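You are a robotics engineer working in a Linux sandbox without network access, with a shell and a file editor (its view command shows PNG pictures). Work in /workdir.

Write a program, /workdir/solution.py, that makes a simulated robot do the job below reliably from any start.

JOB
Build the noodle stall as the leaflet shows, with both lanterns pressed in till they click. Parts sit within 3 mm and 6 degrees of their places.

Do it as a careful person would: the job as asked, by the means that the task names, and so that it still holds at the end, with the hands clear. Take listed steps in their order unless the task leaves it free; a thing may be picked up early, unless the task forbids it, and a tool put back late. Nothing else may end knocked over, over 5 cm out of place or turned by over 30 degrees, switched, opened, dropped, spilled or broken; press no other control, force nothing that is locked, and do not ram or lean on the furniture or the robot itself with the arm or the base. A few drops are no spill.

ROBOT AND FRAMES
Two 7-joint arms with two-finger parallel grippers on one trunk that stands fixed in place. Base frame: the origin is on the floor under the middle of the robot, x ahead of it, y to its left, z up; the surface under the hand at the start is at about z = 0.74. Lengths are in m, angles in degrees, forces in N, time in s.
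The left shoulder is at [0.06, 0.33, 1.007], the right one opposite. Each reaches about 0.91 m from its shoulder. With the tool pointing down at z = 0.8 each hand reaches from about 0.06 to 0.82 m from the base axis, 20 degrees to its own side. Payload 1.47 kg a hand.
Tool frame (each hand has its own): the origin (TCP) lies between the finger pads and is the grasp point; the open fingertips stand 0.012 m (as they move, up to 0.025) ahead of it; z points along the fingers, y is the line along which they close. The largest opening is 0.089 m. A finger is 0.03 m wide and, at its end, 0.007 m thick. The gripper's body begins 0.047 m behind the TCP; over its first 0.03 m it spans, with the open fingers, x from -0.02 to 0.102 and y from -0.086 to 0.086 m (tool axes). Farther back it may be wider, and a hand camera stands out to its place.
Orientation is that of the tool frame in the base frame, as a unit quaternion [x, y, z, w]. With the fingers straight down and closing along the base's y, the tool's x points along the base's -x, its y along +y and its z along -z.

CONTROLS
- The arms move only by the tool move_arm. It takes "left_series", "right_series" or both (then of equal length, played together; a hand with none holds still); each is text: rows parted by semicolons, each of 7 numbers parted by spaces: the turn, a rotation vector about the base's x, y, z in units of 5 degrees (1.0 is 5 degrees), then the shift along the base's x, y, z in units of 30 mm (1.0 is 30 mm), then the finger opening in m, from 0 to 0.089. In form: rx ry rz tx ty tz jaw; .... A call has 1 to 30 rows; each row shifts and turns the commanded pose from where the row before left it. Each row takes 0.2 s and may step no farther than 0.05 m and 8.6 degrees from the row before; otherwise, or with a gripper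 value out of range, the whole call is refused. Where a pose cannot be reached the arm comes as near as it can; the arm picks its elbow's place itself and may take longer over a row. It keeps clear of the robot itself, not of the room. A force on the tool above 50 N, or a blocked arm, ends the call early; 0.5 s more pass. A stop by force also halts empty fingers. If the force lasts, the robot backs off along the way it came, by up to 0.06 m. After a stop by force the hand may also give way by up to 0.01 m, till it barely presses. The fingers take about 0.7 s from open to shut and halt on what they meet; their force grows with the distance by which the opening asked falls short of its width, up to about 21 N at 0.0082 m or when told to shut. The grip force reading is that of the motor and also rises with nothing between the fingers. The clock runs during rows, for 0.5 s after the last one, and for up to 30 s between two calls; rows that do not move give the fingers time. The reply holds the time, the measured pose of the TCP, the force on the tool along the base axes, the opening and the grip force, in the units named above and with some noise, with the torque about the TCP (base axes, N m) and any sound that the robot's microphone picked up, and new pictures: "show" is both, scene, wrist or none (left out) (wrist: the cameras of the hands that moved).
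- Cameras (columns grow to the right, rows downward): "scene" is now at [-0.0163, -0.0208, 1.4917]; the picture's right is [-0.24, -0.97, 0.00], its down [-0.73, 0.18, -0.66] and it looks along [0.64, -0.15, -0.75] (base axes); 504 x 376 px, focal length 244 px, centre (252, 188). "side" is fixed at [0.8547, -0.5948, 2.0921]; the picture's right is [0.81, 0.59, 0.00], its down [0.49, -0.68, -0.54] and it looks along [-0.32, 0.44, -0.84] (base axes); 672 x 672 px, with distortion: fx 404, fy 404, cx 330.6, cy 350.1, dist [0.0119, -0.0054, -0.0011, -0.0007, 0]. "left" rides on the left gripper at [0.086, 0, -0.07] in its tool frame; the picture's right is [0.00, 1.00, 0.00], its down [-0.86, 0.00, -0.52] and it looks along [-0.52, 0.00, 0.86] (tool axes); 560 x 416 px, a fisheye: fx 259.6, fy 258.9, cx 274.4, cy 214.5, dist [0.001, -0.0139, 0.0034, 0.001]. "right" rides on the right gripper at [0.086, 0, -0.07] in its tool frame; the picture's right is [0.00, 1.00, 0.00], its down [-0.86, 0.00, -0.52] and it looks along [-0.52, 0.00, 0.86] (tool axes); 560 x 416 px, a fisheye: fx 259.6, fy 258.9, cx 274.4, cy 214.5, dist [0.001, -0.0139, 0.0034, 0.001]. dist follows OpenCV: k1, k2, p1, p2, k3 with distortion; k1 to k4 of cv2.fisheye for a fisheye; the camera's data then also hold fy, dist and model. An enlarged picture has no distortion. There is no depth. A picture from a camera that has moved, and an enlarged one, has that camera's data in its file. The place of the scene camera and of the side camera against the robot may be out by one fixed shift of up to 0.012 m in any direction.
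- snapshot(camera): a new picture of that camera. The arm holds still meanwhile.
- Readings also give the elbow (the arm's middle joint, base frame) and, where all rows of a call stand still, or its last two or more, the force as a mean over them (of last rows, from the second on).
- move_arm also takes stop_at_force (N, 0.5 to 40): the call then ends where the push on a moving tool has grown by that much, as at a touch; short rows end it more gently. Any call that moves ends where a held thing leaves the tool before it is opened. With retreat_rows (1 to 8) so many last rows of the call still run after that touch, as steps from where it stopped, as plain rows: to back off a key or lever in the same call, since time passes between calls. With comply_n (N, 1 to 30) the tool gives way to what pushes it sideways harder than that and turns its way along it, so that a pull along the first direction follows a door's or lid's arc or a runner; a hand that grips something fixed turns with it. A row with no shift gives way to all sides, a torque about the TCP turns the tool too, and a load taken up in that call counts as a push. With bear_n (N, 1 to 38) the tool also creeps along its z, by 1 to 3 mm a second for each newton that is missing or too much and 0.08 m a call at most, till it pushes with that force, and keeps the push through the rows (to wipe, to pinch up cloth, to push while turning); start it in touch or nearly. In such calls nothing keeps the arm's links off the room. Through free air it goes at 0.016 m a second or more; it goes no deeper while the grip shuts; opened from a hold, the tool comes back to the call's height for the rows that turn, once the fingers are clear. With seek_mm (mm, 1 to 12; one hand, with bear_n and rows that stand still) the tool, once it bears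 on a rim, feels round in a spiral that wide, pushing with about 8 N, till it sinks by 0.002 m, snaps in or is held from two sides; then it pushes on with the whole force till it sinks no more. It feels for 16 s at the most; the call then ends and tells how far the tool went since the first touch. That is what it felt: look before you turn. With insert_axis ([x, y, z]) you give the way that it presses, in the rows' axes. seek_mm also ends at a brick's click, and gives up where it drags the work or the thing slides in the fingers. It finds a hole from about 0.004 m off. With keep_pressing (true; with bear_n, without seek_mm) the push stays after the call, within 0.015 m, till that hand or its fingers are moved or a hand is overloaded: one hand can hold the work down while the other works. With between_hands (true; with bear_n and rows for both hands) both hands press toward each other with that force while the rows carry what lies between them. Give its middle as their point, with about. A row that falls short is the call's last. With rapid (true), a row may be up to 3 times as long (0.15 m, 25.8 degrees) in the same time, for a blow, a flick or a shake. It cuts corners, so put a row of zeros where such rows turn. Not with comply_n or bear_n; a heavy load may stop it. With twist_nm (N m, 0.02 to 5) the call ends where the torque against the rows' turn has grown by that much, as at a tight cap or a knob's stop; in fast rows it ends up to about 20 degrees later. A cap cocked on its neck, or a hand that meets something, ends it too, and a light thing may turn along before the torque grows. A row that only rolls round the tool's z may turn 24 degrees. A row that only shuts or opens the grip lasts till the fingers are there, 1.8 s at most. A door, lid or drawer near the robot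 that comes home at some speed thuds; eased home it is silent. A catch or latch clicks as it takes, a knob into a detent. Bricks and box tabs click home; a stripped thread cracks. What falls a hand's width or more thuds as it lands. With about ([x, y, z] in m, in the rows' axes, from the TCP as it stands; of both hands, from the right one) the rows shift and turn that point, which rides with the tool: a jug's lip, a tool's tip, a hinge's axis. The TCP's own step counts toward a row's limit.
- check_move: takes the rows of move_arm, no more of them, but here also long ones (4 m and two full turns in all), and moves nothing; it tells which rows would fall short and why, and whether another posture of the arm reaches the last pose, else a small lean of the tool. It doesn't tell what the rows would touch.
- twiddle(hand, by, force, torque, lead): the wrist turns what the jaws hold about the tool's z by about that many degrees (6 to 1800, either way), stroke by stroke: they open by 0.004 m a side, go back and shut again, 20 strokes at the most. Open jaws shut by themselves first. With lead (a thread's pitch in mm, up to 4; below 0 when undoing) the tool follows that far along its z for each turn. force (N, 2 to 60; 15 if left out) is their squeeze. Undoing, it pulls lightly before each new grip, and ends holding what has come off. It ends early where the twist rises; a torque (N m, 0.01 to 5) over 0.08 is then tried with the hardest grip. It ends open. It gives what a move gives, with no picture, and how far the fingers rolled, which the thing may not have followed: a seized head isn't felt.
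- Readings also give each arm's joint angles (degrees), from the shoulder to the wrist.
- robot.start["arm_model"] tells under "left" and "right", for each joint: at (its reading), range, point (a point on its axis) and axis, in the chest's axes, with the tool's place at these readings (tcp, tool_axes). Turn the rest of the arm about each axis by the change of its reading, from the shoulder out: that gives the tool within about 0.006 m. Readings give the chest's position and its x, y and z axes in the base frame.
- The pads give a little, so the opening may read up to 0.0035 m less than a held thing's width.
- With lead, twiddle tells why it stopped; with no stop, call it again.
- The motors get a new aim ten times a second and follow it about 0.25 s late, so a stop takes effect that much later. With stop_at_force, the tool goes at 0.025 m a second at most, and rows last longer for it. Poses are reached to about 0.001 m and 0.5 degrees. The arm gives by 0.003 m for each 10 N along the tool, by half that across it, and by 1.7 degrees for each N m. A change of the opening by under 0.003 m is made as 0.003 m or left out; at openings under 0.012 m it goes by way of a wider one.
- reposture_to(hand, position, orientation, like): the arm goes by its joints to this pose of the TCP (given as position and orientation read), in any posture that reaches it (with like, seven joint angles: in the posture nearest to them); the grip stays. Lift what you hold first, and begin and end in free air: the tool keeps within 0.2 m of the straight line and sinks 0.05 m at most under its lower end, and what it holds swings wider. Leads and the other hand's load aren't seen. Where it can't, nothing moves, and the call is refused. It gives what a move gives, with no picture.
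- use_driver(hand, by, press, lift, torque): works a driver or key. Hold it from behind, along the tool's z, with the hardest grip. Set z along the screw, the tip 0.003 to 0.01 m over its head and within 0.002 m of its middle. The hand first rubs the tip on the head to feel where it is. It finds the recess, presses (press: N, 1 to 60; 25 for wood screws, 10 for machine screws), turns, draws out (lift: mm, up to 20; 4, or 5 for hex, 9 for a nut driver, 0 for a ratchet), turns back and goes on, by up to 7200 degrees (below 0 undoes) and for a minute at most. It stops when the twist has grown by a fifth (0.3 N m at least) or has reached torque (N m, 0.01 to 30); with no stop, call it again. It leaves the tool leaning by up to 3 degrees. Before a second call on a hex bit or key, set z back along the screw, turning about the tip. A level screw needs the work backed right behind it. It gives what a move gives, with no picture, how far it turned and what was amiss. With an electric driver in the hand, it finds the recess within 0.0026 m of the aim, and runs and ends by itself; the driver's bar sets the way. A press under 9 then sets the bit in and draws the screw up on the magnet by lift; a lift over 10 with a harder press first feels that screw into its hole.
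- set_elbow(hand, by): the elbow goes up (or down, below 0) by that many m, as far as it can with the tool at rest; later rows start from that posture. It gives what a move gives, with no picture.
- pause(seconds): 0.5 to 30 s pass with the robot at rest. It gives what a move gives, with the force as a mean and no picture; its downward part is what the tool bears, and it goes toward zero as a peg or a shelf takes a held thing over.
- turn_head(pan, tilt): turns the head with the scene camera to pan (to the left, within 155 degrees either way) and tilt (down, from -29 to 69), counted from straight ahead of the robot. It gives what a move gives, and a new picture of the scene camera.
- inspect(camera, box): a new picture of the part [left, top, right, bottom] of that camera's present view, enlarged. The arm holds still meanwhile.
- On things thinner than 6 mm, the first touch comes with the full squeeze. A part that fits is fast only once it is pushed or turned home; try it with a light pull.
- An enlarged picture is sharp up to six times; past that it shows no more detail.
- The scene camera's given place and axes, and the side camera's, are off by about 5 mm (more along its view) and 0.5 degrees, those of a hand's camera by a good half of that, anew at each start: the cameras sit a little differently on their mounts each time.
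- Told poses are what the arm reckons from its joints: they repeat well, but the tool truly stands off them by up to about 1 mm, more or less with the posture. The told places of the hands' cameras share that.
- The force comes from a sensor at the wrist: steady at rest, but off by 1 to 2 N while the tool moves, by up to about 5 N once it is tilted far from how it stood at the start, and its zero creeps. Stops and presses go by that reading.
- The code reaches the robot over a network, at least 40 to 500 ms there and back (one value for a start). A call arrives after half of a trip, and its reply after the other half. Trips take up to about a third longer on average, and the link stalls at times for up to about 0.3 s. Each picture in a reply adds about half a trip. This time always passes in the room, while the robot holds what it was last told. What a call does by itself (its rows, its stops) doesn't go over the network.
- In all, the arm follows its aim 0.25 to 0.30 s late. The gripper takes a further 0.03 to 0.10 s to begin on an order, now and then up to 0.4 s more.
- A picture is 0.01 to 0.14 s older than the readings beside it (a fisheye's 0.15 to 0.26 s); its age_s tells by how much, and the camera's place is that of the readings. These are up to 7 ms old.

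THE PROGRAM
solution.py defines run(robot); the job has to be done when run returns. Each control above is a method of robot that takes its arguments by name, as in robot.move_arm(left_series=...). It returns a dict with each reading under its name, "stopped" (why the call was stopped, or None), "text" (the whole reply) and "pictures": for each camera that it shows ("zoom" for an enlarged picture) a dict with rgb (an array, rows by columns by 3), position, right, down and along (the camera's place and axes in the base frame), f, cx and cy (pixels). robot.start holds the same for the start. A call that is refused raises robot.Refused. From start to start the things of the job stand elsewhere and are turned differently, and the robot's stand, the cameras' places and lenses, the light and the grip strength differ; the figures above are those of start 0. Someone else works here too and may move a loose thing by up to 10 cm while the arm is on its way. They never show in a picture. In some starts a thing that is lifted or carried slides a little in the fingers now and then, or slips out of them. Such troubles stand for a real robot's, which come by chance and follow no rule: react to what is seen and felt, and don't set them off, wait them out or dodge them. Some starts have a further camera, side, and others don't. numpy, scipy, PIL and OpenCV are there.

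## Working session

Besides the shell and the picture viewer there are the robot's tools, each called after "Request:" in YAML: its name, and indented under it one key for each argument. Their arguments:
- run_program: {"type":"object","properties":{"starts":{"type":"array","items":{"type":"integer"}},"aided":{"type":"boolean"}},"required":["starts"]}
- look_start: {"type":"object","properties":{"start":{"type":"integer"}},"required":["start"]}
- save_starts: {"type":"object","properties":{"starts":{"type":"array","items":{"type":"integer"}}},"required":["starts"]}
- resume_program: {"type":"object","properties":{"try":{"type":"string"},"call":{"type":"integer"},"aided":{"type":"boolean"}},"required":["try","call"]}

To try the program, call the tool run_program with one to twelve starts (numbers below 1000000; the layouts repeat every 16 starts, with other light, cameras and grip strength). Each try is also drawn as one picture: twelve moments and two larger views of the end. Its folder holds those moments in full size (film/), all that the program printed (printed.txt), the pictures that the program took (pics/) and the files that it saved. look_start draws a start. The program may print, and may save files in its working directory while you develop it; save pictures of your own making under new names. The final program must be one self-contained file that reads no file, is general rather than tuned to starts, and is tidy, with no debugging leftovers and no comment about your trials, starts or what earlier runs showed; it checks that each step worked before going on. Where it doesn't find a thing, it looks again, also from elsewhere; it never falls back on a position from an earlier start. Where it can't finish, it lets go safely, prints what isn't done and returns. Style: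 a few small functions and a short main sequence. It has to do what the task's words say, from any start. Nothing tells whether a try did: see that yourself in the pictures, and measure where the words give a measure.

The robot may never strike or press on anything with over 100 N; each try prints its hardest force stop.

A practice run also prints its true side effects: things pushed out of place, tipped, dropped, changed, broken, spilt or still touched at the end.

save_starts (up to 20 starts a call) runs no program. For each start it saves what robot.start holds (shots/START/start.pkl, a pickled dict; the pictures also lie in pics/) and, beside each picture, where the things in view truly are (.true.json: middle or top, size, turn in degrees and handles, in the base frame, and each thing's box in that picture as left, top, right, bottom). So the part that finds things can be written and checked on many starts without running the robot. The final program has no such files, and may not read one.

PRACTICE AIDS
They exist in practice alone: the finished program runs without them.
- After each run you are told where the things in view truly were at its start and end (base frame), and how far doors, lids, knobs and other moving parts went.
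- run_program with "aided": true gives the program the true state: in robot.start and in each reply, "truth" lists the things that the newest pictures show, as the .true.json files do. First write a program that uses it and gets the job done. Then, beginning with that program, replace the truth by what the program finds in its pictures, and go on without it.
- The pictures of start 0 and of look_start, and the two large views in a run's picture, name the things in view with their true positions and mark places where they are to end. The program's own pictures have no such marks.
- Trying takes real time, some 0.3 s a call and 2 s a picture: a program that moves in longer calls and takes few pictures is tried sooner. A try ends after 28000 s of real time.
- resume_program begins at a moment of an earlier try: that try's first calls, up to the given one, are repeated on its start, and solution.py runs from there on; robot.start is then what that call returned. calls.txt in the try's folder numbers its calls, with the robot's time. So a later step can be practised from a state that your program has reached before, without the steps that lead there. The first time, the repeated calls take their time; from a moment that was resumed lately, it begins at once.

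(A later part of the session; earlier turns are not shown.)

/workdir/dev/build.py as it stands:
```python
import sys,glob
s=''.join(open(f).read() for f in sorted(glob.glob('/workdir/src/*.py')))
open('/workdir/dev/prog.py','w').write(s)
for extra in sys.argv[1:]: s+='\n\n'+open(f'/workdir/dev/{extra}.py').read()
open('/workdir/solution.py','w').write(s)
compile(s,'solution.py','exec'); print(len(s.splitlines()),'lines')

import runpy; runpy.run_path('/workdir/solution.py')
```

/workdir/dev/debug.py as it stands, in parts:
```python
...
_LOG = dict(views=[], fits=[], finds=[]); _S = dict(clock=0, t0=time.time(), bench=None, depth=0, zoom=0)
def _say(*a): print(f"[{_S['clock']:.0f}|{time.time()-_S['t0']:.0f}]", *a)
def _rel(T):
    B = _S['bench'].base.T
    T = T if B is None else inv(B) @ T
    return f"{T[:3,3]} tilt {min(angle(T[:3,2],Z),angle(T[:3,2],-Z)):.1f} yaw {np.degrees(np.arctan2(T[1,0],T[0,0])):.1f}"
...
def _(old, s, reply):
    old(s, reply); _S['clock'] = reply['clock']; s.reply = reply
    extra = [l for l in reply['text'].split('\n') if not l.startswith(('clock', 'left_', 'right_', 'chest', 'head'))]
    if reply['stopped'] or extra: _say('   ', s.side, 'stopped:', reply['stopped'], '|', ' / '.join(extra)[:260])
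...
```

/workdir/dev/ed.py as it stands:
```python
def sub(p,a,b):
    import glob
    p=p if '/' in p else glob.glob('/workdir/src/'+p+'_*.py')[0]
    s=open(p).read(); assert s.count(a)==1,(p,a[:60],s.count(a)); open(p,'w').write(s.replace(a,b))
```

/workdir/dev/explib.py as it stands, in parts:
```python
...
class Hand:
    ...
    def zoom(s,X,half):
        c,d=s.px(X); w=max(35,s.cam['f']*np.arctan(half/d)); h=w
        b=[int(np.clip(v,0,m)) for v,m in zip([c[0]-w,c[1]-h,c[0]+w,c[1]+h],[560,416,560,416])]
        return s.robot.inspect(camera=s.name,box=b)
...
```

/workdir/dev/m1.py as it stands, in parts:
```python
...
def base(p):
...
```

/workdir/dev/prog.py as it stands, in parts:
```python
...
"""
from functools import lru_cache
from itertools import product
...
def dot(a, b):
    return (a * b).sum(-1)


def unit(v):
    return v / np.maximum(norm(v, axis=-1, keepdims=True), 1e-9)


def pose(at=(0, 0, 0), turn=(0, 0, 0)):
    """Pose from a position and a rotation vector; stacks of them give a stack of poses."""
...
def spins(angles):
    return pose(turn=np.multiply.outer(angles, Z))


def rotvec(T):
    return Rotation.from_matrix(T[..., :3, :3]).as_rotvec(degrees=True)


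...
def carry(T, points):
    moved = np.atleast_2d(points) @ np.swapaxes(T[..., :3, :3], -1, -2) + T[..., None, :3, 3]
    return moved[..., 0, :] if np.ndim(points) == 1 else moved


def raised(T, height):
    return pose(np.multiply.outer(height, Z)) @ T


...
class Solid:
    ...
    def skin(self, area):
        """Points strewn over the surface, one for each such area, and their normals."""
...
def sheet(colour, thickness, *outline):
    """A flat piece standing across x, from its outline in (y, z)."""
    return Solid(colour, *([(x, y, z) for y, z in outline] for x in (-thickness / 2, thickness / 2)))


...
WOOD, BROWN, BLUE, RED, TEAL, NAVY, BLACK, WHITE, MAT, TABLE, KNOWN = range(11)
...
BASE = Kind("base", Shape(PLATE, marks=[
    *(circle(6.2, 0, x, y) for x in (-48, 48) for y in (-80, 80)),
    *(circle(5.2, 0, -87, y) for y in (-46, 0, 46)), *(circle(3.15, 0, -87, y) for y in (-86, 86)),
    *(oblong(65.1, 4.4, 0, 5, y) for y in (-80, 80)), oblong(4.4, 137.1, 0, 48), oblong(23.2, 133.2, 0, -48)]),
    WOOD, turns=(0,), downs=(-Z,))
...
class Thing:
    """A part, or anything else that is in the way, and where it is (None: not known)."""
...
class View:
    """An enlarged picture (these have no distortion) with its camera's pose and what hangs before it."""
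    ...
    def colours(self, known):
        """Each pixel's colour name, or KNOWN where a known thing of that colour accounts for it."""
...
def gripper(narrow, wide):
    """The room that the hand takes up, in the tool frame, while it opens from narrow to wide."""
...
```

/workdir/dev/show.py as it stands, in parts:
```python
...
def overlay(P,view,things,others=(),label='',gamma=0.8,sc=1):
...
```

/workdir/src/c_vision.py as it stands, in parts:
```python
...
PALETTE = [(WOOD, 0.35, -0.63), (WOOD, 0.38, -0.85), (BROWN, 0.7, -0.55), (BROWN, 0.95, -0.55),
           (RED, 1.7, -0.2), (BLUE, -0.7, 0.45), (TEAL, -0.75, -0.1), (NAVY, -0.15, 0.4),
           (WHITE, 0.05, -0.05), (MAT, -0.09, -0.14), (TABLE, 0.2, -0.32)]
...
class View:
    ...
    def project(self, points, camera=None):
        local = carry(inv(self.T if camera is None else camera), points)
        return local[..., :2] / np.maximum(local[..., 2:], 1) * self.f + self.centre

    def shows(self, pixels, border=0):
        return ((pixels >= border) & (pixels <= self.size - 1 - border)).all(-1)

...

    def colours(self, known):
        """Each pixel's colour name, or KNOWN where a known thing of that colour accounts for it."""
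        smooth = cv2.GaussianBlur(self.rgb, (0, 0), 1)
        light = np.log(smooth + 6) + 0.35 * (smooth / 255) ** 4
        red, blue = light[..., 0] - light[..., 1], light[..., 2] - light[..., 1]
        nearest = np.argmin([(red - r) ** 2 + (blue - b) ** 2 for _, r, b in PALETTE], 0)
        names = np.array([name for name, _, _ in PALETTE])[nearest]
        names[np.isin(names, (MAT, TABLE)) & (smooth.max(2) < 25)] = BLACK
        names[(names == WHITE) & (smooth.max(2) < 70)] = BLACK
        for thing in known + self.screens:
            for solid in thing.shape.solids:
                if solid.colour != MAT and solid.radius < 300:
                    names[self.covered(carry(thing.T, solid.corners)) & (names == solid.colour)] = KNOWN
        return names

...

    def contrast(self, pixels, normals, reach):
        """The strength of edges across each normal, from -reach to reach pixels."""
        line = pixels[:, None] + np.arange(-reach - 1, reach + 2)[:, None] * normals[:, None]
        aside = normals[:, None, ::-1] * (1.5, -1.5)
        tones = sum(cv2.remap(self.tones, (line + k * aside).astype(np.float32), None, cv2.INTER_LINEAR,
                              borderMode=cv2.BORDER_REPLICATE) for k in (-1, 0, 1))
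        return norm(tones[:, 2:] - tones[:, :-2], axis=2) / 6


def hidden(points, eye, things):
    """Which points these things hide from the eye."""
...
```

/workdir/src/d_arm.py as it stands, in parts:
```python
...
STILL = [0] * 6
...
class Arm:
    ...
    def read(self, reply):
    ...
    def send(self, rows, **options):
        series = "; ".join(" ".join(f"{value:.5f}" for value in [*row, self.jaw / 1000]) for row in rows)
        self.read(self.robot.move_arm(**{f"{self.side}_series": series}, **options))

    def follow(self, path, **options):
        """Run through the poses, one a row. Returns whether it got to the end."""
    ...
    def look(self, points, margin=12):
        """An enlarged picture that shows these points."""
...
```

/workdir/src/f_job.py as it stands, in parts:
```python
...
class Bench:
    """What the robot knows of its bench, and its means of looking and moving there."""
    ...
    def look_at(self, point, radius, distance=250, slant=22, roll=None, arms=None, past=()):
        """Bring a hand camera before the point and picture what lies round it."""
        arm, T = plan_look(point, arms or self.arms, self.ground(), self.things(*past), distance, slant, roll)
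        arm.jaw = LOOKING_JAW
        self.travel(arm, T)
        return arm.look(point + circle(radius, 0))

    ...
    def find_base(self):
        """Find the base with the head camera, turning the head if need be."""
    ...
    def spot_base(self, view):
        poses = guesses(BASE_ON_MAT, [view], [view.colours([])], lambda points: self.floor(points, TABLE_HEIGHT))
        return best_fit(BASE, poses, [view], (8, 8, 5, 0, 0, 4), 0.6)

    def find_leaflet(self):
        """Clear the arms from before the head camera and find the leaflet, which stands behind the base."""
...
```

Request:
run_program:
  starts: [2,12]

```text
start 2: the program ran to its end; ended at 127 s after 48 calls; force stops 0; side effects: none; picture: runs/010_start2/film.png
truly, at the start (base frame, m): stall post middle [0.68, -0.172, 0.817], turned -90.0 degrees; stall post middle [0.68, -0.232, 0.817], turned -90.0 degrees; stall post middle [0.68, -0.292, 0.817], turned -90.0 degrees; stall post middle [0.68, -0.352, 0.817], turned -90.0 degrees; peg stool middle [0.736, -0.25, 0.749], turned 74.0 degrees; peg stool middle [0.807, -0.282, 0.761], turned -1.0 degrees; peg stool middle [0.652, -0.402, 0.77], turned 108.0 degrees; menu wall middle [0.51, 0.293, 0.803], turned -90.0 degrees; window wall middle [0.462, 0.343, 0.788], turned -90.0 degrees; window wall middle [0.462, 0.243, 0.788], turned -90.0 degrees; counter block middle [0.52, 0.123, 0.775], turned -175.0 degrees; counter plank middle [0.415, -0.002, 0.762], turned -90.0 degrees; noodle pot middle [0.422, -0.208, 0.764], turned 81.0 degrees; gable beam middle [0.565, -0.232, 0.774], turned 0.0 degrees; gable beam middle [0.515, -0.194, 0.774], turned 16.0 degrees; shop curtain middle [0.462, -0.277, 0.77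], turned -90.0 degrees
truly, at the end (base frame, m): stall post middle [0.68, -0.172, 0.817], turned -90.0 degrees; stall post middle [0.68, -0.232, 0.817], turned -90.0 degrees; stall post middle [0.68, -0.292, 0.817], turned -90.0 degrees; stall post middle [0.68, -0.352, 0.817], turned -90.0 degrees; peg stool middle [0.736, -0.25, 0.749], turned 74.0 degrees; peg stool middle [0.807, -0.282, 0.761], turned -1.0 degrees; peg stool middle [0.652, -0.402, 0.77], turned 108.0 degrees; menu wall middle [0.51, 0.293, 0.803], turned -90.0 degrees; window wall middle [0.462, 0.343, 0.788], turned -90.0 degrees; window wall middle [0.462, 0.243, 0.788], turned -90.0 degrees; counter block middle [0.52, 0.123, 0.775], turned -175.0 degrees; counter plank middle [0.415, -0.002, 0.762], turned -90.0 degrees; noodle pot middle [0.422, -0.208, 0.764], turned 81.0 degrees; gable beam middle [0.565, -0.232, 0.774], turned 0.0 degrees; gable beam middle [0.515, -0.194, 0.774], turned 16.0 degrees; shop curtain middle [0.462, -0.277, 0.77], turned -90.0 degrees
[ 0.36  0.64 -0.97] [0.02 0.01 0.13]
[78|55]   fit#4 base [6, 7, 8, 9] 0.90 moved [ 0.04  0.05 -0.17] [0.02 0.01 0.09]
[78|55]   fit#5 base [6, 7, 8, 9] 0.90 moved [ 0.02  0.04 -0.05] [0.01 0.01 0.09]
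[78|55] calibrated left [ 1.16  2.79 -2.59] [-0.08 -0.05 -0.01] base [624.65  -5.93 767.24] [0.13 0.13 0.2 ] mount [ 85.94   0.53 -70.13]
[82|58]     left stopped: None | left joints allow a turn about the tool's z of: [310.0, -60.0]
[88|62]     left stopped: None | left joints allow a turn about the tool's z of: [280.0, -120.0]
[95|66]     left stopped: None | left joints allow a turn about the tool's z of: [340.0, -110.0]
[100|70]     left stopped: None | left joints allow a turn about the tool's z of: [350.0, -150.0]
[102|70]     elbow left [ 132.79 -171.17   68.62] -> [ 40.62 -33.94   3.88] [-35.2, -34.7, -14.6, 137.6, -8.4, 76.3, 104.2]
[106|72]     right stopped: None | right joints allow a turn about the tool's z of: [80.0, -300.0]
[111|76]     right stopped: None | right joints allow a turn about the tool's z of: [70.0, -300.0]
[115|79]     right stopped: None | right joints allow a turn about the tool's z of: [70.0, -300.0]
[120|82]     right stopped: None | right joints allow a turn about the tool's z of: [150.0, -260.0]
[123|85]     right stopped: None | right joints allow a turn about the tool's z of: [120.0, -280.0]
[127|88]     right stopped: None | right joints allow a turn about the tool's z of: [90.0, -270.0]
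[127|92]   find#0 roof [10, 11, 12, 13, 14, 15, 16, 17] [  5.81 274.01 -17.5 ] tilt 0.3 yaw -0.4
[127|98]   find#1 counter block [10, 11, 12, 13, 14, 15, 16, 17] [-105.21  129.76  -17.27] tilt 0.3 yaw 94.7
[127|103]   find#2 gable beam [10, 11, 12, 13, 14, 15, 16, 17] [ -61.43 -224.96  -17.65] tilt 0.6 yaw -0.2
[127|108]   find#3 gable beam [10, 11, 12, 13, 14, 15, 16, 17] [-111.49 -186.93  -17.19] tilt 0.5 yaw 15.5
[127|110]   find#4 lantern [10, 11, 12, 13, 14, 15, 16, 17] [  46.87 -331.62  -15.56] tilt 79.6 yaw 128.3
[127|112]   find#5 lantern [10, 11, 12, 13, 14, 15, 16, 17] [ -92.98 -345.47  -16.19] tilt 78.2 yaw -75.3
[127|118]   find#6 stool [10, 11, 12, 13, 14, 15, 16, 17] [ 181.76 -275.6   -25.14] tilt 2.0 yaw 9.6
[127|123]   find#7 stool [10, 11, 12, 13, 14, 15, 16, 17] [  91.27 -237.01  -22.77] tilt 78.2 yaw 12.1
[127|127]   find#8 stool [10, 11, 12, 13, 14, 15, 16, 17] [  25.49 -393.56  -17.4 ] tilt 0.1 yaw -17.2
[127|132]   find#9 pot [10, 11, 12, 13, 14, 15, 16, 17] [-204.03 -201.1   -17.45] tilt 2.3 yaw 11.5
[127|132] end

start 12: the program ran to its end; ended at 125 s after 50 calls; force stops 0; side effects: none; picture: runs/010_start12/film.png
truly, at the start (base frame, m): stall post middle [0.63, -0.322, 0.817], turned -90.0 degrees; stall post middle [0.63, -0.382, 0.817], turned -90.0 degrees; stall post middle [0.63, -0.442, 0.817], turned -90.0 degrees; stall post middle [0.63, -0.502, 0.817], turned -90.0 degrees; peg stool middle [0.663, -0.343, 0.77], turned -86.0 degrees; peg stool middle [0.581, -0.342, 0.77], turned 70.0 degrees; peg stool middle [0.443, -0.547, 0.77], turned -152.0 degrees; menu wall middle [0.46, 0.143, 0.803], turned -90.0 degrees; window wall middle [0.412, 0.193, 0.788], turned -90.0 degrees; window wall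 middle [0.412, 0.093, 0.788], turned -90.0 degrees; counter block middle [0.417, -0.183, 0.775], turned 93.0 degrees; counter plank middle [0.365, -0.152, 0.762], turned -90.0 degrees; noodle pot middle [0.312, -0.287, 0.751], turned 87.0 degrees; gable beam middle [0.515, -0.382, 0.774], turned 0.0 degrees; gable beam middle [0.465, -0.382, 0.774], turned 0.0 degrees; shop curtain middle [0.412, -0.427, 0.77], turned -90.0 degrees
truly, at the end (base frame, m): stall post middle [0.63, -0.322, 0.817], turned -90.0 degrees; stall post middle [0.63, -0.382, 0.817], turned -90.0 degrees; stall post middle [0.63, -0.442, 0.817], turned -90.0 degrees; stall post middle [0.63, -0.502, 0.817], turned -90.0 degrees; peg stool middle [0.663, -0.343, 0.77], turned -86.0 degrees; peg stool middle [0.581, -0.342, 0.77], turned 70.0 degrees; peg stool middle [0.443, -0.547, 0.77], turned -152.0 degrees; menu wall middle [0.46, 0.143, 0.803], turned -90.0 degrees; window wall middle [0.412, 0.193, 0.788], turned -90.0 degrees; window wall middle [0.412, 0.093, 0.788], turned -90.0 degrees; counter block middle [0.417, -0.183, 0.775], turned 93.0 degrees; counter plank middle [0.365, -0.152, 0.762], turned -90.0 degrees; noodle pot middle [0.312, -0.287, 0.751], turned 87.0 degrees; gable beam middle [0.515, -0.382, 0.774], turned 0.0 degrees; gable beam middle [0.465, -0.382, 0.774], turned 0.0 degrees; shop curtain middle [0.412, -0.427, 0.77], turned -90.0 degrees
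45]     left stopped: None | left joints allow a turn about the tool's z of: [130.0, -250.0]
[72|49]     left stopped: None | left joints allow a turn about the tool's z of: [240.0, -140.0]
[77|53]     left stopped: None | left joints allow a turn about the tool's z of: [320.0, -70.0]
[77|55]   fit#3 base [6, 7, 8, 9] 0.98 moved [ 0.57  0.31 -0.54] [ 0.05 -0.08  0.22]
[77|55]   fit#4 base [6, 7, 8, 9] 0.98 moved [-0.    0.03 -0.02] [ 0.02 -0.06  0.1 ]
[77|55]   fit#5 base [6, 7, 8, 9] 0.98 moved [-0.01  0.02  0.03] [ 0.01 -0.04  0.08]
[77|55] calibrated left [2.86 3.53 3.29] [-0.08 -0.69  0.27] base [ 575.4  -156.92  766.63] [-0.1  -0.08 -0.64] mount [ 86.56   0.47 -70.07]
[82|58]     left stopped: None | left joints allow a turn about the tool's z of: [290.0, -110.0]
[89|63]     left stopped: None | left joints allow a turn about the tool's z of: [360.0, -130.0]
[94|66]     left stopped: None | left joints allow a turn about the tool's z of: [340.0, -150.0]
[95|67]     elbow left [ 142.01 -205.24   95.19] -> [ 45.93 -37.66   4.95] [-32.8, -34.5, -16.7, 137.1, -9.5, 76.4, 105.7]
[99|69]     right stopped: None | right joints allow a turn about the tool's z of: [270.0, -80.0]
[103|72]     right stopped: None | right joints allow a turn about the tool's z of: [280.0, -90.0]
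[107|75]     right stopped: None | right joints allow a turn about the tool's z of: [260.0, -110.0]
[111|78]     right stopped: None | right joints allow a turn about the tool's z of: [250.0, -120.0]
[116|82]     right stopped: None | right joints allow a turn about the tool's z of: [250.0, -120.0]
[120|84]     right stopped: None | right joints allow a turn about the tool's z of: [240.0, -130.0]
[125|87]     right stopped: None | right joints allow a turn about the tool's z of: [230.0, -120.0]
[125|91]   find#0 roof [10, 11, 12, 13, 14, 15, 16, 17] [ 21.   329.55 -17.62] tilt 0.5 yaw -67.0
[125|98]   find#1 counter block [10, 11, 12, 13, 14, 15, 16, 17] False
[125|104]   find#2 gable beam [10, 11, 12, 13, 14, 15, 16, 17] False
[125|109]   find#3 gable beam [10, 11, 12, 13, 14, 15, 16, 17] False
[125|111]   find#4 lantern [10, 11, 12, 13, 14, 15, 16, 17] False
[125|113]   find#5 lantern [10, 11, 12, 13, 14, 15, 16, 17] False
[125|118]   find#6 stool [10, 11, 12, 13, 14, 15, 16, 17] False
[125|124]   find#7 stool [10, 11, 12, 13, 14, 15, 16, 17] False
[125|130]   find#8 stool [10, 11, 12, 13, 14, 15, 16, 17] False
[125|135]   find#9 pot [10, 11, 12, 13, 14, 15, 16, 17] False
[125|135] end
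```

```bash
cd /workdir && python3 - <<'E'
import sys; sys.path.insert(0,'dev')
from ed import sub
sub('dev/debug.py','''def _say(*a): print(f"[{_S['clock']:.0f}|{time.time()-_S['t0']:.0f}]", *a)''','''_F = []
def _say(*a):
    if not _F: _F.append(open('debug.txt', 'w'))
    print(f"[{_S['clock']:.0f}|{time.time()-_S['t0']:.0f}]", *a, file=_F[0], flush=True)''')
sub('dev/debug.py',"'chest', 'head'))]","'chest', 'head')) and 'joints allow' not in l]")
E
cat > dev/rep.py <<'E'
import sys,glob,pickle,time,re; sys.path.insert(0,'/workdir/dev')
import prog as P; from prog import *; from show import *
from PIL import Image
np.set_printoptions(precision=2,suppress=True,linewidth=200)
PL=[(465,-152),(365,-52),(415,-2),(315,-52),(415,-152),(265,-202),(365,-152),(415,-102),(415,-102),(365,-102),(265,-202),(365,-202),(365,-152),(415,-152),(315,-102),(415,-52)]
KINDS={k.name:k for k in vars(P).values() if isinstance(k,Kind)}; KINDS['base']=BASE
class R: pass
class Run:
    def __init__(s,name):
        s.dir=sorted(glob.glob(f'/workdir/runs/*{name}'))[-1]; s.log=pickle.load(open(s.dir+'/log.pkl','rb')); s.start=int(s.dir.split('start')[-1])
        s.files=sorted(glob.glob(s.dir+'/pics/*zoom.png'),key=lambda f:int(re.findall(r'(\d+)_zoom',f)[0])); s.v={v['picture']['n']:v for v in s.log['views']}
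        s.true=pose((*(np.array(PL[s.start%16])+(210.2,-4.7)),767))
    def view(s,n,corr=None):
        v=s.v[n]; p=dict(v['picture'],rgb=np.array(Image.open(s.files[n]).convert('RGB')))
        w=v['width'][0] if v['width'] else 60
        return View(p,v['correction'] if corr is None else corr,[Thing(gripper(w,w),v['tool'])] if v['tool'] is not None else [])
    def things(s,L): return [Thing(KINDS[n],T) for n,T in L]
    def fit(s,i):
        f=s.log['fits'][i]; views=[s.view(n) for n in f['views']]
        for v,c in zip(views,f['cams']): v.T=c
        return f,Thing(KINDS[f['kind']],f['T0']),views,s.things(f['others'])
E
cat > dev/t3.py <<'E'
from rep import *
for name in ('010_start2','010_start12'):
    r=Run(name)
    for n in range(2,10):
        v=r.view(n); T0=v.T; b=Thing(BASE,r.true)
        for _ in range(2): s=fit(b,[v],[],(0,)*6,camera_spread=(4,4,4,1,1,1))
        d=inv(T0)@v.T; m=inv(r.v[n]['tool'])@T0
        print(n,round(s,2),d[:3,3],rotvec(d),'mount',m[:3,3],rotvec(m))
r=Run('010_start12'); ims=[]
f=r.log['finds'][1]; o=r.things(f['others'])
for n in (10,11,13,15):
    v=r.view(n); ims+=[overlay(P,v,o[2:],o),LUT[v.colours(o)]]
sheet(ims,4,sc=0.8)
E
cd dev; python3 t3.py
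```

```text
2 1.0 [1.18 3.01 4.18] [-0.33 -0.09  0.17] mount [ 86.66   0.1  -69.78] [-24.36 -24.41  87.54]
3 1.0 [1.06 1.99 4.4 ] [-0.41 -0.01  0.23] mount [ 86.36  -0.54 -70.29] [-24.35 -24.34  87.54]
4 0.95 [-0.01  2.18  3.42] [-0.09 -0.08  0.19] mount [ 85.57  -0.38 -69.83] [-24.48 -24.33  87.53]
5 1.0 [-0.39  1.88  4.26] [-0.33 -0.1   0.16] mount [ 85.7   0.5 -70. ] [-24.52 -24.32  87.56]
6 0.95 [ 1.35  3.98 -1.97] [ 0.12 -0.32  0.15] mount [ 85.56   0.25 -70.29] [-24.37 -24.27  87.56]
7 0.82 [ 2.45  2.08 -2.36] [-0.05 -0.52 -0.06] mount [ 85.63  -0.39 -69.78] [-24.44 -24.43  87.53]
8 0.92 [ 2.95  2.9  -2.19] [ 0.07 -0.18  0.16] mount [ 86.62  -0.43 -69.99] [-24.38 -24.36  87.51]
9 0.92 [ 0.4   2.42 -1.71] [-0.18  0.16  0.33] mount [ 86.7    0.76 -70.26] [-24.36 -24.48  87.56]
2 1.0 [0.78 4.97 4.39] [-0.14  0.05  0.19] mount [ 88.13   0.55 -68.75] [-24.28 -24.4   87.62]
3 0.94 [1.32 5.54 3.81] [ 0.19 -0.01  0.12] mount [ 87.5    0.23 -69.01] [-24.36 -24.34  87.63]
4 1.0 [0.92 4.71 4.31] [0.14 0.1  0.19] mount [ 87.08  -0.35 -69.06] [-24.52 -24.41  87.53]
5 1.0 [2.14 5.24 4.75] [ 0.13 -0.05  0.14] mount [ 87.86  -0.16 -68.85] [-24.53 -24.59  87.62]
6 0.99 [1.15 3.92 2.89] [ 0.01 -0.19 -0.21] mount [ 86.35   0.65 -70.14] [-24.37 -24.43  87.68]
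7 0.87 [1.73 3.32 2.72] [-0.22 -0.34 -0.2 ] mount [ 85.89   0.7  -70.3 ] [-24.32 -24.39  87.53]
8 1.0 [1.96 3.49 2.75] [-0.19 -0.41 -0.33] mount [ 85.99  -0.61 -69.66] [-24.52 -24.36  87.67]
9 1.0 [2.2  3.   3.27] [-0.22 -0.49 -0.36] mount [ 86.84  -0.33 -70.19] [-24.46 -24.45  87.61]
```

View /workdir/v.png

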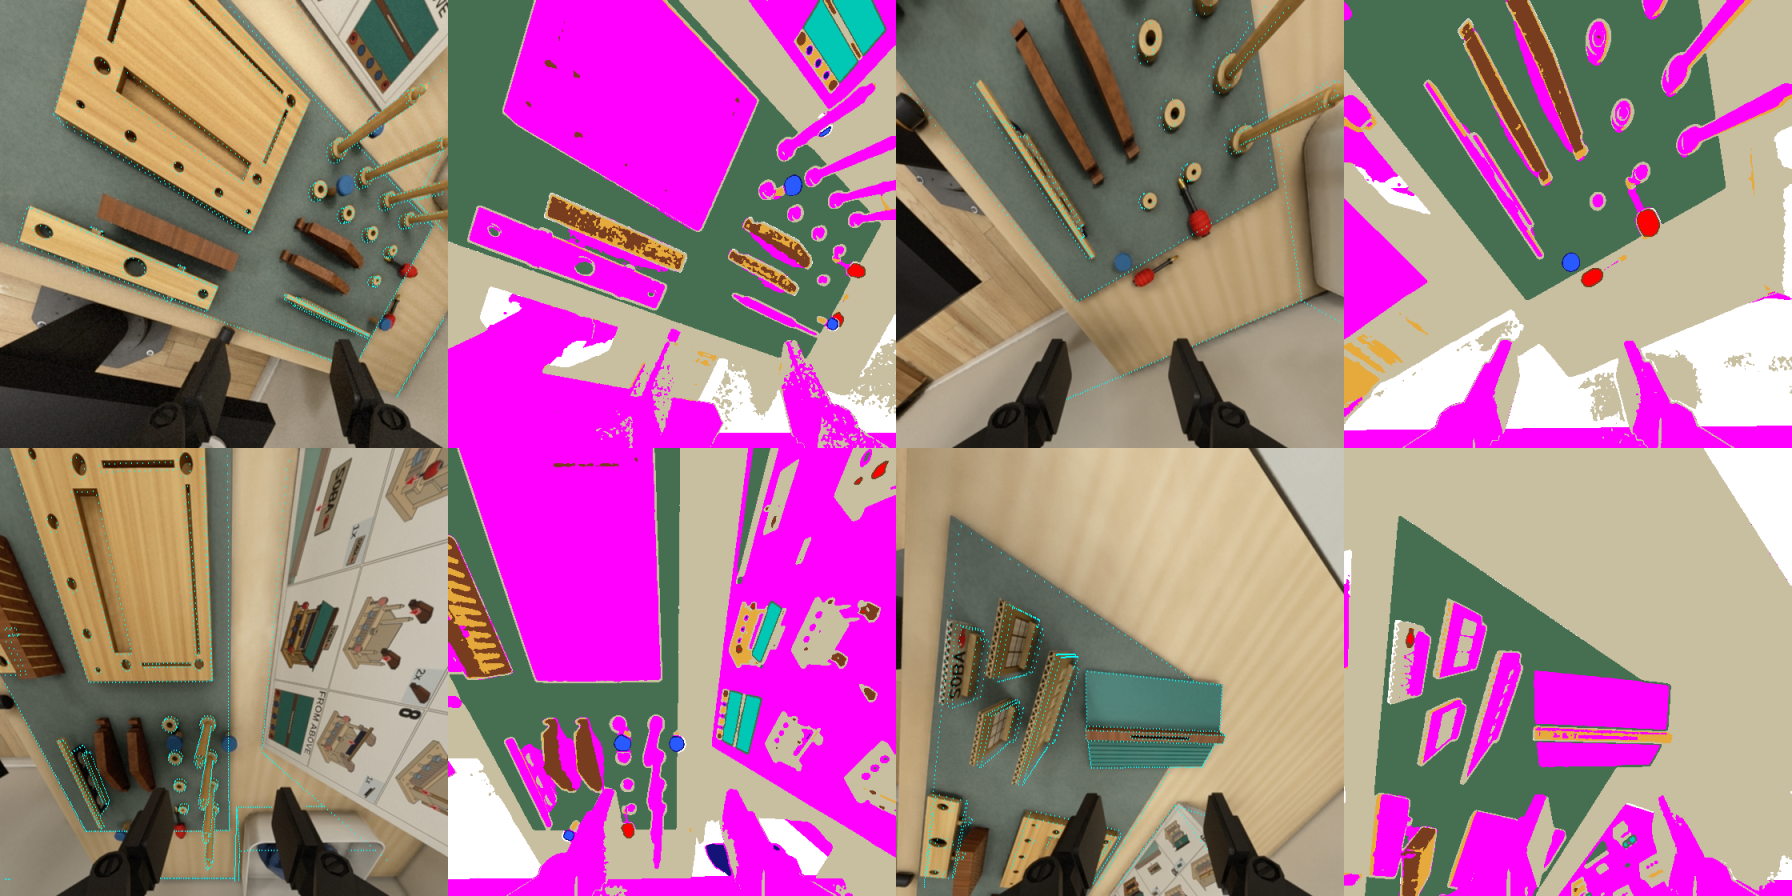

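```bash
cd /workdir && cat > dev/x1.py <<'E'
def run(robot):
    b=Bench(robot); b.find_base(); b.find_leaflet(); arm=[a for a in b.arms if a.side=='right'][0]
    v=b.look_at(carry(b.base.T,-20*X),135,200,22,-90,[arm],[b.base]); b.base.T=b.spot_base(v); fit(b.base,[v],[],(2,2,2,.3,.3,1))
    A0=arm.aim; T0=arm.T; C0=v.T; B0=b.base.T.copy()
    def rep(tag):
        v=arm.look(b.base.corners); s=Thing(BASE,B0); _S['depth']=1; fit(s,[v],[],(2,2,2,.5,.5,1)); _S['depth']=0
        true=B0@inv(s.T)@v.T@inv(C0); told=v.T@inv(C0); rd=arm.T@inv(T0); cm=arm.aim@inv(A0); p=T0[:3,3]
        f=lambda D:np.r_[carry(D,p)-p,rotvec(D)]
        _say(tag,'cmd',f(cm),'| read',f(rd),'| told',f(told),'| true',f(true))
    rep('0'); arm.send([STILL]); rep('still'); arm.send([STILL]); rep('still')
    for k in range(7): arm.follow([pose(0.3*X)@arm.aim]); rep('x')
    for k in range(3): arm.follow([raised(arm.aim,-4)]); rep('z')
    for k in range(5): arm.follow([arm.aim@spins(0.2)]); rep('r')
    for k in range(4):
        A=arm.aim; arm.follow([raised(A,10),A]); rep('updown')
E
python3 dev/build.py debug x1
```

```text
1044 lines
```

Request:
run_program:
  starts: [3]

```text
start 3: the program ran to its end; ended at 69 s after 54 calls; force stops 0; side effects: none; picture: runs/011_start3/film.png
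truly, at the start (base frame, m): stall post middle [0.58, -0.222, 0.817], turned -90.0 degrees; stall post middle [0.58, -0.282, 0.817], turned -90.0 degrees; stall post middle [0.58, -0.342, 0.817], turned -90.0 degrees; stall post middle [0.58, -0.402, 0.817], turned -90.0 degrees; peg stool middle [0.521, -0.301, 0.77], turned -50.0 degrees; peg stool middle [0.633, -0.327, 0.761], turned 75.0 degrees; peg stool middle [0.413, -0.498, 0.749], turned 172.0 degrees; menu wall middle [0.41, 0.243, 0.803], turned -90.0 degrees; window wall middle [0.362, 0.293, 0.788], turned -90.0 degrees; window wall middle [0.362, 0.193, 0.788], turned -90.0 degrees; counter block middle [0.374, -0.052, 0.775], turned -90.0 degrees; counter plank middle [0.315, -0.052, 0.762], turned -90.0 degrees; noodle pot middle [0.299, -0.392, 0.764], turned -163.0 degrees; gable beam middle [0.465, -0.282, 0.774], turned 0.0 degrees; gable beam middle [0.32, -0.277, 0.774], turned -5.0 degrees; shop curtain middle [0.362, -0.327, 0.77], turned -90.0 degrees
truly, at the end (base frame, m): stall post middle [0.58, -0.222, 0.817], turned -90.0 degrees; stall post middle [0.58, -0.282, 0.817], turned -90.0 degrees; stall post middle [0.58, -0.342, 0.817], turned -90.0 degrees; stall post middle [0.58, -0.402, 0.817], turned -90.0 degrees; peg stool middle [0.521, -0.301, 0.77], turned -50.0 degrees; peg stool middle [0.633, -0.327, 0.761], turned 75.0 degrees; peg stool middle [0.413, -0.498, 0.749], turned 172.0 degrees; menu wall middle [0.41, 0.243, 0.803], turned -90.0 degrees; window wall middle [0.362, 0.293, 0.788], turned -90.0 degrees; window wall middle [0.362, 0.193, 0.788], turned -90.0 degrees; counter block middle [0.374, -0.052, 0.775], turned -90.0 degrees; counter plank middle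 [0.315, -0.052, 0.762], turned -90.0 degrees; noodle pot middle [0.299, -0.392, 0.764], turned -163.0 degrees; gable beam middle [0.465, -0.282, 0.774], turned 0.0 degrees; gable beam middle [0.32, -0.277, 0.774], turned -5.0 degrees; shop curtain middle [0.362, -0.327, 0.77], turned -90.0 degrees
```

```bash
cd /workdir && cat runs/011_start3/debug.txt | cut -c1-220
```

```text
[28|18]   fit#0 base [2] 0.97 moved [ 0.08 -0.09  0.08] [0.17 0.22 0.01]
[28|20] 0 cmd [ 0.  0.  0. -0.  0.  0.] | read [ 0.  0.  0.  0. -0. -0.] | told [ 0.01 -0.1   0.11  0.   -0.02 -0.01] | true [-0.16  0.02  0.09 -0.03 -0.1   0.01]
[31|21] still cmd [ 0.  0.  0. -0.  0.  0.] | read [-0.2   0.1   0.    0.04 -0.16  0.  ] | told [ 0.01 -0.1   0.11  0.   -0.01 -0.01] | true [-0.18  0.04  0.06 -0.03 -0.1   0.01]
[32|23] still cmd [ 0.  0.  0. -0.  0.  0.] | read [-0.2   0.1   0.    0.04 -0.16  0.  ] | told [ 0.01 -0.1   0.11  0.   -0.01 -0.01] | true [-0.16  0.02  0.06 -0.03 -0.1   0.01]
[34|24] x cmd [ 0.3  0.   0.  -0.   0.   0. ] | read [-0.2   0.1   0.    0.04 -0.16  0.  ] | told [ 0.01 -0.1   0.11  0.   -0.01 -0.01] | true [-0.17  0.01  0.05 -0.03 -0.09  0.01]
[36|26] x cmd [ 0.6  0.   0.  -0.   0.   0. ] | read [-0.2   0.1   0.    0.04 -0.16  0.  ] | told [ 0.01 -0.1   0.11  0.   -0.01 -0.01] | true [-0.17  0.02  0.05 -0.03 -0.1   0.01]
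[38|27] x cmd [ 0.9  0.   0.  -0.   0.   0. ] | read [-0.2   0.1   0.    0.04 -0.16  0.  ] | told [ 0.01 -0.1   0.11  0.   -0.01 -0.01] | true [-0.19  0.02  0.04 -0.03 -0.1   0.01]
[40|29] x cmd [ 1.2  0.   0.  -0.   0.   0. ] | read [ 0.9  -0.    0.1   0.04 -0.16  0.  ] | told [ 1.01 -0.    0.21 -0.   -0.01  0.  ] | true [ 0.75 -0.09 -0.03 -0.03 -0.09  0.01]
[42|31] x cmd [ 1.5  0.   0.  -0.   0.   0. ] | read [ 0.9  -0.    0.1   0.04 -0.16  0.  ] | told [ 1.02 -0.    0.21 -0.   -0.01  0.  ] | true [ 0.75 -0.1  -0.01 -0.03 -0.1   0.01]
[44|33] x cmd [ 1.8  0.   0.  -0.   0.   0. ] | read [ 0.9  -0.    0.1   0.04 -0.16  0.  ] | told [ 1.01 -0.01  0.21 -0.   -0.01 -0.  ] | true [ 0.75 -0.1  -0.01 -0.03 -0.1   0.01]
[45|34] x cmd [ 2.1  0.   0.  -0.   0.   0. ] | read [ 1.9  -0.1   0.1   0.04 -0.16  0.  ] | told [ 2.04 -0.21  0.03 -0.01 -0.03 -0.  ] | true [ 1.75 -0.22 -0.02 -0.02 -0.1   0.01]
[47|36] z cmd [ 2.1  0.  -4.  -0.   0.   0. ] | read [ 1.7  -0.   -3.9   0.04 -0.16  0.  ] | told [ 1.88 -0.22 -3.99 -0.01 -0.01 -0.02] | true [ 1.58 -0.26 -3.99 -0.03 -0.08  0.01]
[49|37] z cmd [ 2.1  0.  -8.  -0.   0.   0. ] | read [ 1.9   0.2  -8.    0.04 -0.16  0.  ] | told [ 1.64 -0.33 -7.94 -0.02 -0.05 -0.01] | true [ 1.6  -0.24 -7.9  -0.03 -0.09  0.01]
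[51|39] z cmd [  2.1   0.  -12.   -0.    0.    0. ] | read [  1.9   0.  -12.3   0.   -0.   -0. ] | told [  2.05  -0.01 -12.06  -0.01  -0.03   0.01] | true [  1.7   -0.11 -11.95  -0.05  -0.1    0.02]
[53|41] r cmd [  2.1   0.  -12.   -0.   -0.   -0.2] | read [  2.    -0.   -12.2    0.04  -0.16   0.  ] | told [  2.05  -0.01 -12.06  -0.01  -0.03   0.01] | true [  1.76  -0.13 -11.88  -0.03  -0.09   0.01]
[55|43] r cmd [  2.11   0.01 -12.    -0.    -0.    -0.4 ] | read [  2.     0.   -12.2    0.04  -0.16  -0.57] | told [  2.15   0.12 -11.99  -0.    -0.01  -0.5 ] | true [  1.79  -0.15 -11.89  -0.02  -0.09  -0.48]
[57|44] r cmd [  2.11   0.01 -12.    -0.    -0.    -0.6 ] | read [  2.     0.   -12.2    0.04  -0.16  -0.57] | told [  2.14   0.11 -11.98  -0.01  -0.01  -0.51] | true [  1.79  -0.17 -11.89  -0.02  -0.09  -0.48]
[58|46] r cmd [  2.11   0.02 -12.    -0.    -0.    -0.8 ] | read [  2.     0.   -12.2    0.04  -0.16  -0.57] | told [  2.15   0.11 -11.98  -0.01  -0.01  -0.5 ] | true [  1.8   -0.16 -11.89  -0.02  -0.09  -0.48]
[60|48] r cmd [  2.12   0.02 -12.    -0.    -0.    -1.  ] | read [  2.     0.   -12.2    0.1   -0.06  -0.98] | told [  2.21  -0.16 -12.17  -0.01  -0.03  -1.01] | true [  1.75  -0.13 -11.89  -0.03  -0.09  -0.98]
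[62|49] updown cmd [  2.12   0.02 -12.    -0.    -0.    -1.  ] | read [  1.4    0.5  -12.1    0.1   -0.06  -0.98] | told [  1.4    0.35 -11.89   0.01  -0.03  -1.01] | true [  1.13   0.35 -11.72  -0.05  -0.11  -0.99]
[64|51] updown cmd [  2.12   0.02 -12.    -0.    -0.    -1.  ] | read [  1.8   -0.3  -12.     0.1   -0.06  -0.98] | told [  2.01  -0.35 -11.88   0.    -0.03  -1.  ] | true [  1.53  -0.36 -11.7   -0.02  -0.09  -0.99]
[66|53] updown cmd [  2.12   0.02 -12.    -0.    -0.    -1.  ] | read [  1.4   -0.2  -12.1    0.1   -0.06  -0.98] | told [  1.49  -0.26 -11.98  -0.01  -0.01  -1.  ] | true [  0.99  -0.47 -11.99  -0.04  -0.07  -0.99]
[68|55] updown cmd [  2.12   0.02 -12.    -0.    -0.    -1.  ] | read [  1.4    0.3  -11.7    0.1   -0.06  -0.98] | told [  1.41   0.45 -11.68   0.    -0.03  -1.01] | true [  0.98   0.33 -11.51  -0.04  -0.1   -0.99]
```

```bash
cd /workdir
python3 - <<'E'
import sys; sys.path.insert(0,'dev')
from ed import sub
s=open('src/c_vision.py').read()
a=s.index('    def colours(self, known):'); b=s.index('    def contrast(')
s=s[:a]+'''    @cached_property
    def names(self):
        """Each pixel's colour name."""
        smooth = cv2.GaussianBlur(self.rgb, (0, 0), 1)
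        light = np.log(smooth + 6) + 0.35 * (smooth / 255) ** 4
        red, blue = light[..., 0] - light[..., 1], light[..., 2] - light[..., 1]
        nearest = np.argmin([(red - r) ** 2 + (blue - b) ** 2 for _, r, b in PALETTE], 0)
        names = np.array([name for name, _, _ in PALETTE], np.uint8)[nearest]
        names[np.isin(names, (MAT, TABLE)) & (smooth.max(2) < 25)] = BLACK
        names[(names == WHITE) & (smooth.max(2) < 70)] = BLACK
        return names

    def colours(self, known):
        """The colour names, with KNOWN where a known thing stands that is not the mat."""
        mask = np.zeros_like(self.names)
        for thing in known + self.screens:
            for solid in thing.shape.solids:
                corners = carry(thing.T, solid.corners)
                corners = corners[dot(corners - self.T[:3, 3], self.T[:3, 2]) > 15]
                if len(corners) and solid.colour != MAT:
                    hull = cv2.convexHull(self.project(corners).round().astype(np.int32))
                    alike = np.isin(self.names, (solid.colour, BLACK, TABLE) + (WOOD,) * (solid.colour == BROWN))
                    mask |= cv2.polylines(cv2.fillConvexPoly(0 * mask, hull, 1), [hull], True, 1, 4) & alike
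        return np.where(mask, KNOWN, self.names)

'''+s[b:]
open('src/c_vision.py','w').write(s)
sub('a','import lru_cache','import cached_property, lru_cache')
E
python3 dev/build.py; cat > dev/t4.py <<'E'
from rep import *
ims=[]
for name in ('010_start2','010_start12','011_start3'):
    r=Run(name); v=r.view(1); ims.append(cv2.resize(v.rgb.astype(np.uint8),None,fx=1.2,fy=1.2))
sheet(ims,3)
r=Run('010_start2'); T=r.things(r.log['end'])
for t in T[5:]:
    for c in set(t.shape.colours):
        out=[]
        for n in range(10,18):
            v=r.view(n); p=carry(t.T,t.shape.skin[t.shape.colours==c]); nr=t.shape.normals[t.shape.colours==c]@t.T[:3,:3].T
            ok=v.shows(v.project(p))&(dot(nr,unit(v.T[:3,3]-p))>0.4)&~hidden(p,v.T[:3,3],T+v.screens); u=v.project(p[ok]).round().astype(int)
            sm=cv2.GaussianBlur(v.rgb,(0,0),1)[u[:,1],u[:,0]]; L=np.log(sm+6)+0.35*(sm/255)**4; out.append(np.c_[L[:,0]-L[:,1],L[:,2]-L[:,1],sm.max(1) if len(sm) else []])
        o=np.concatenate(out)
        if len(o)>5: print(t.kind.name,c,len(o),*np.percentile(o,[15,50,85],axis=0).T.round(2))
E
cd dev; python3 t4.py | awk '!s[$1 $2 $3]++' | head -24
```

```text
954 linesTraceback (most recent call last):
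  File "/workdir/dev/t4.py", line 4, in <module>
    r=Run(name); v=r.view(1); ims.append(cv2.resize(v.rgb.astype(np.uint8),None,fx=1.2,fy=1.2))
  File "/workdir/dev/rep.py", line 10, in __init__
    s.dir=sorted(glob.glob(f'/workdir/runs/*{name}'))[-1]; s.log=pickle.load(open(s.dir+'/log.pkl','rb')); s.start=int(s.dir.split('start')[-1])
                                                                             ~~~~^^^^^^^^^^^^^^^^^^^^^^^
FileNotFoundError: [Errno 2] No such file or directory: '/workdir/runs/011_start3/log.pkl'
```

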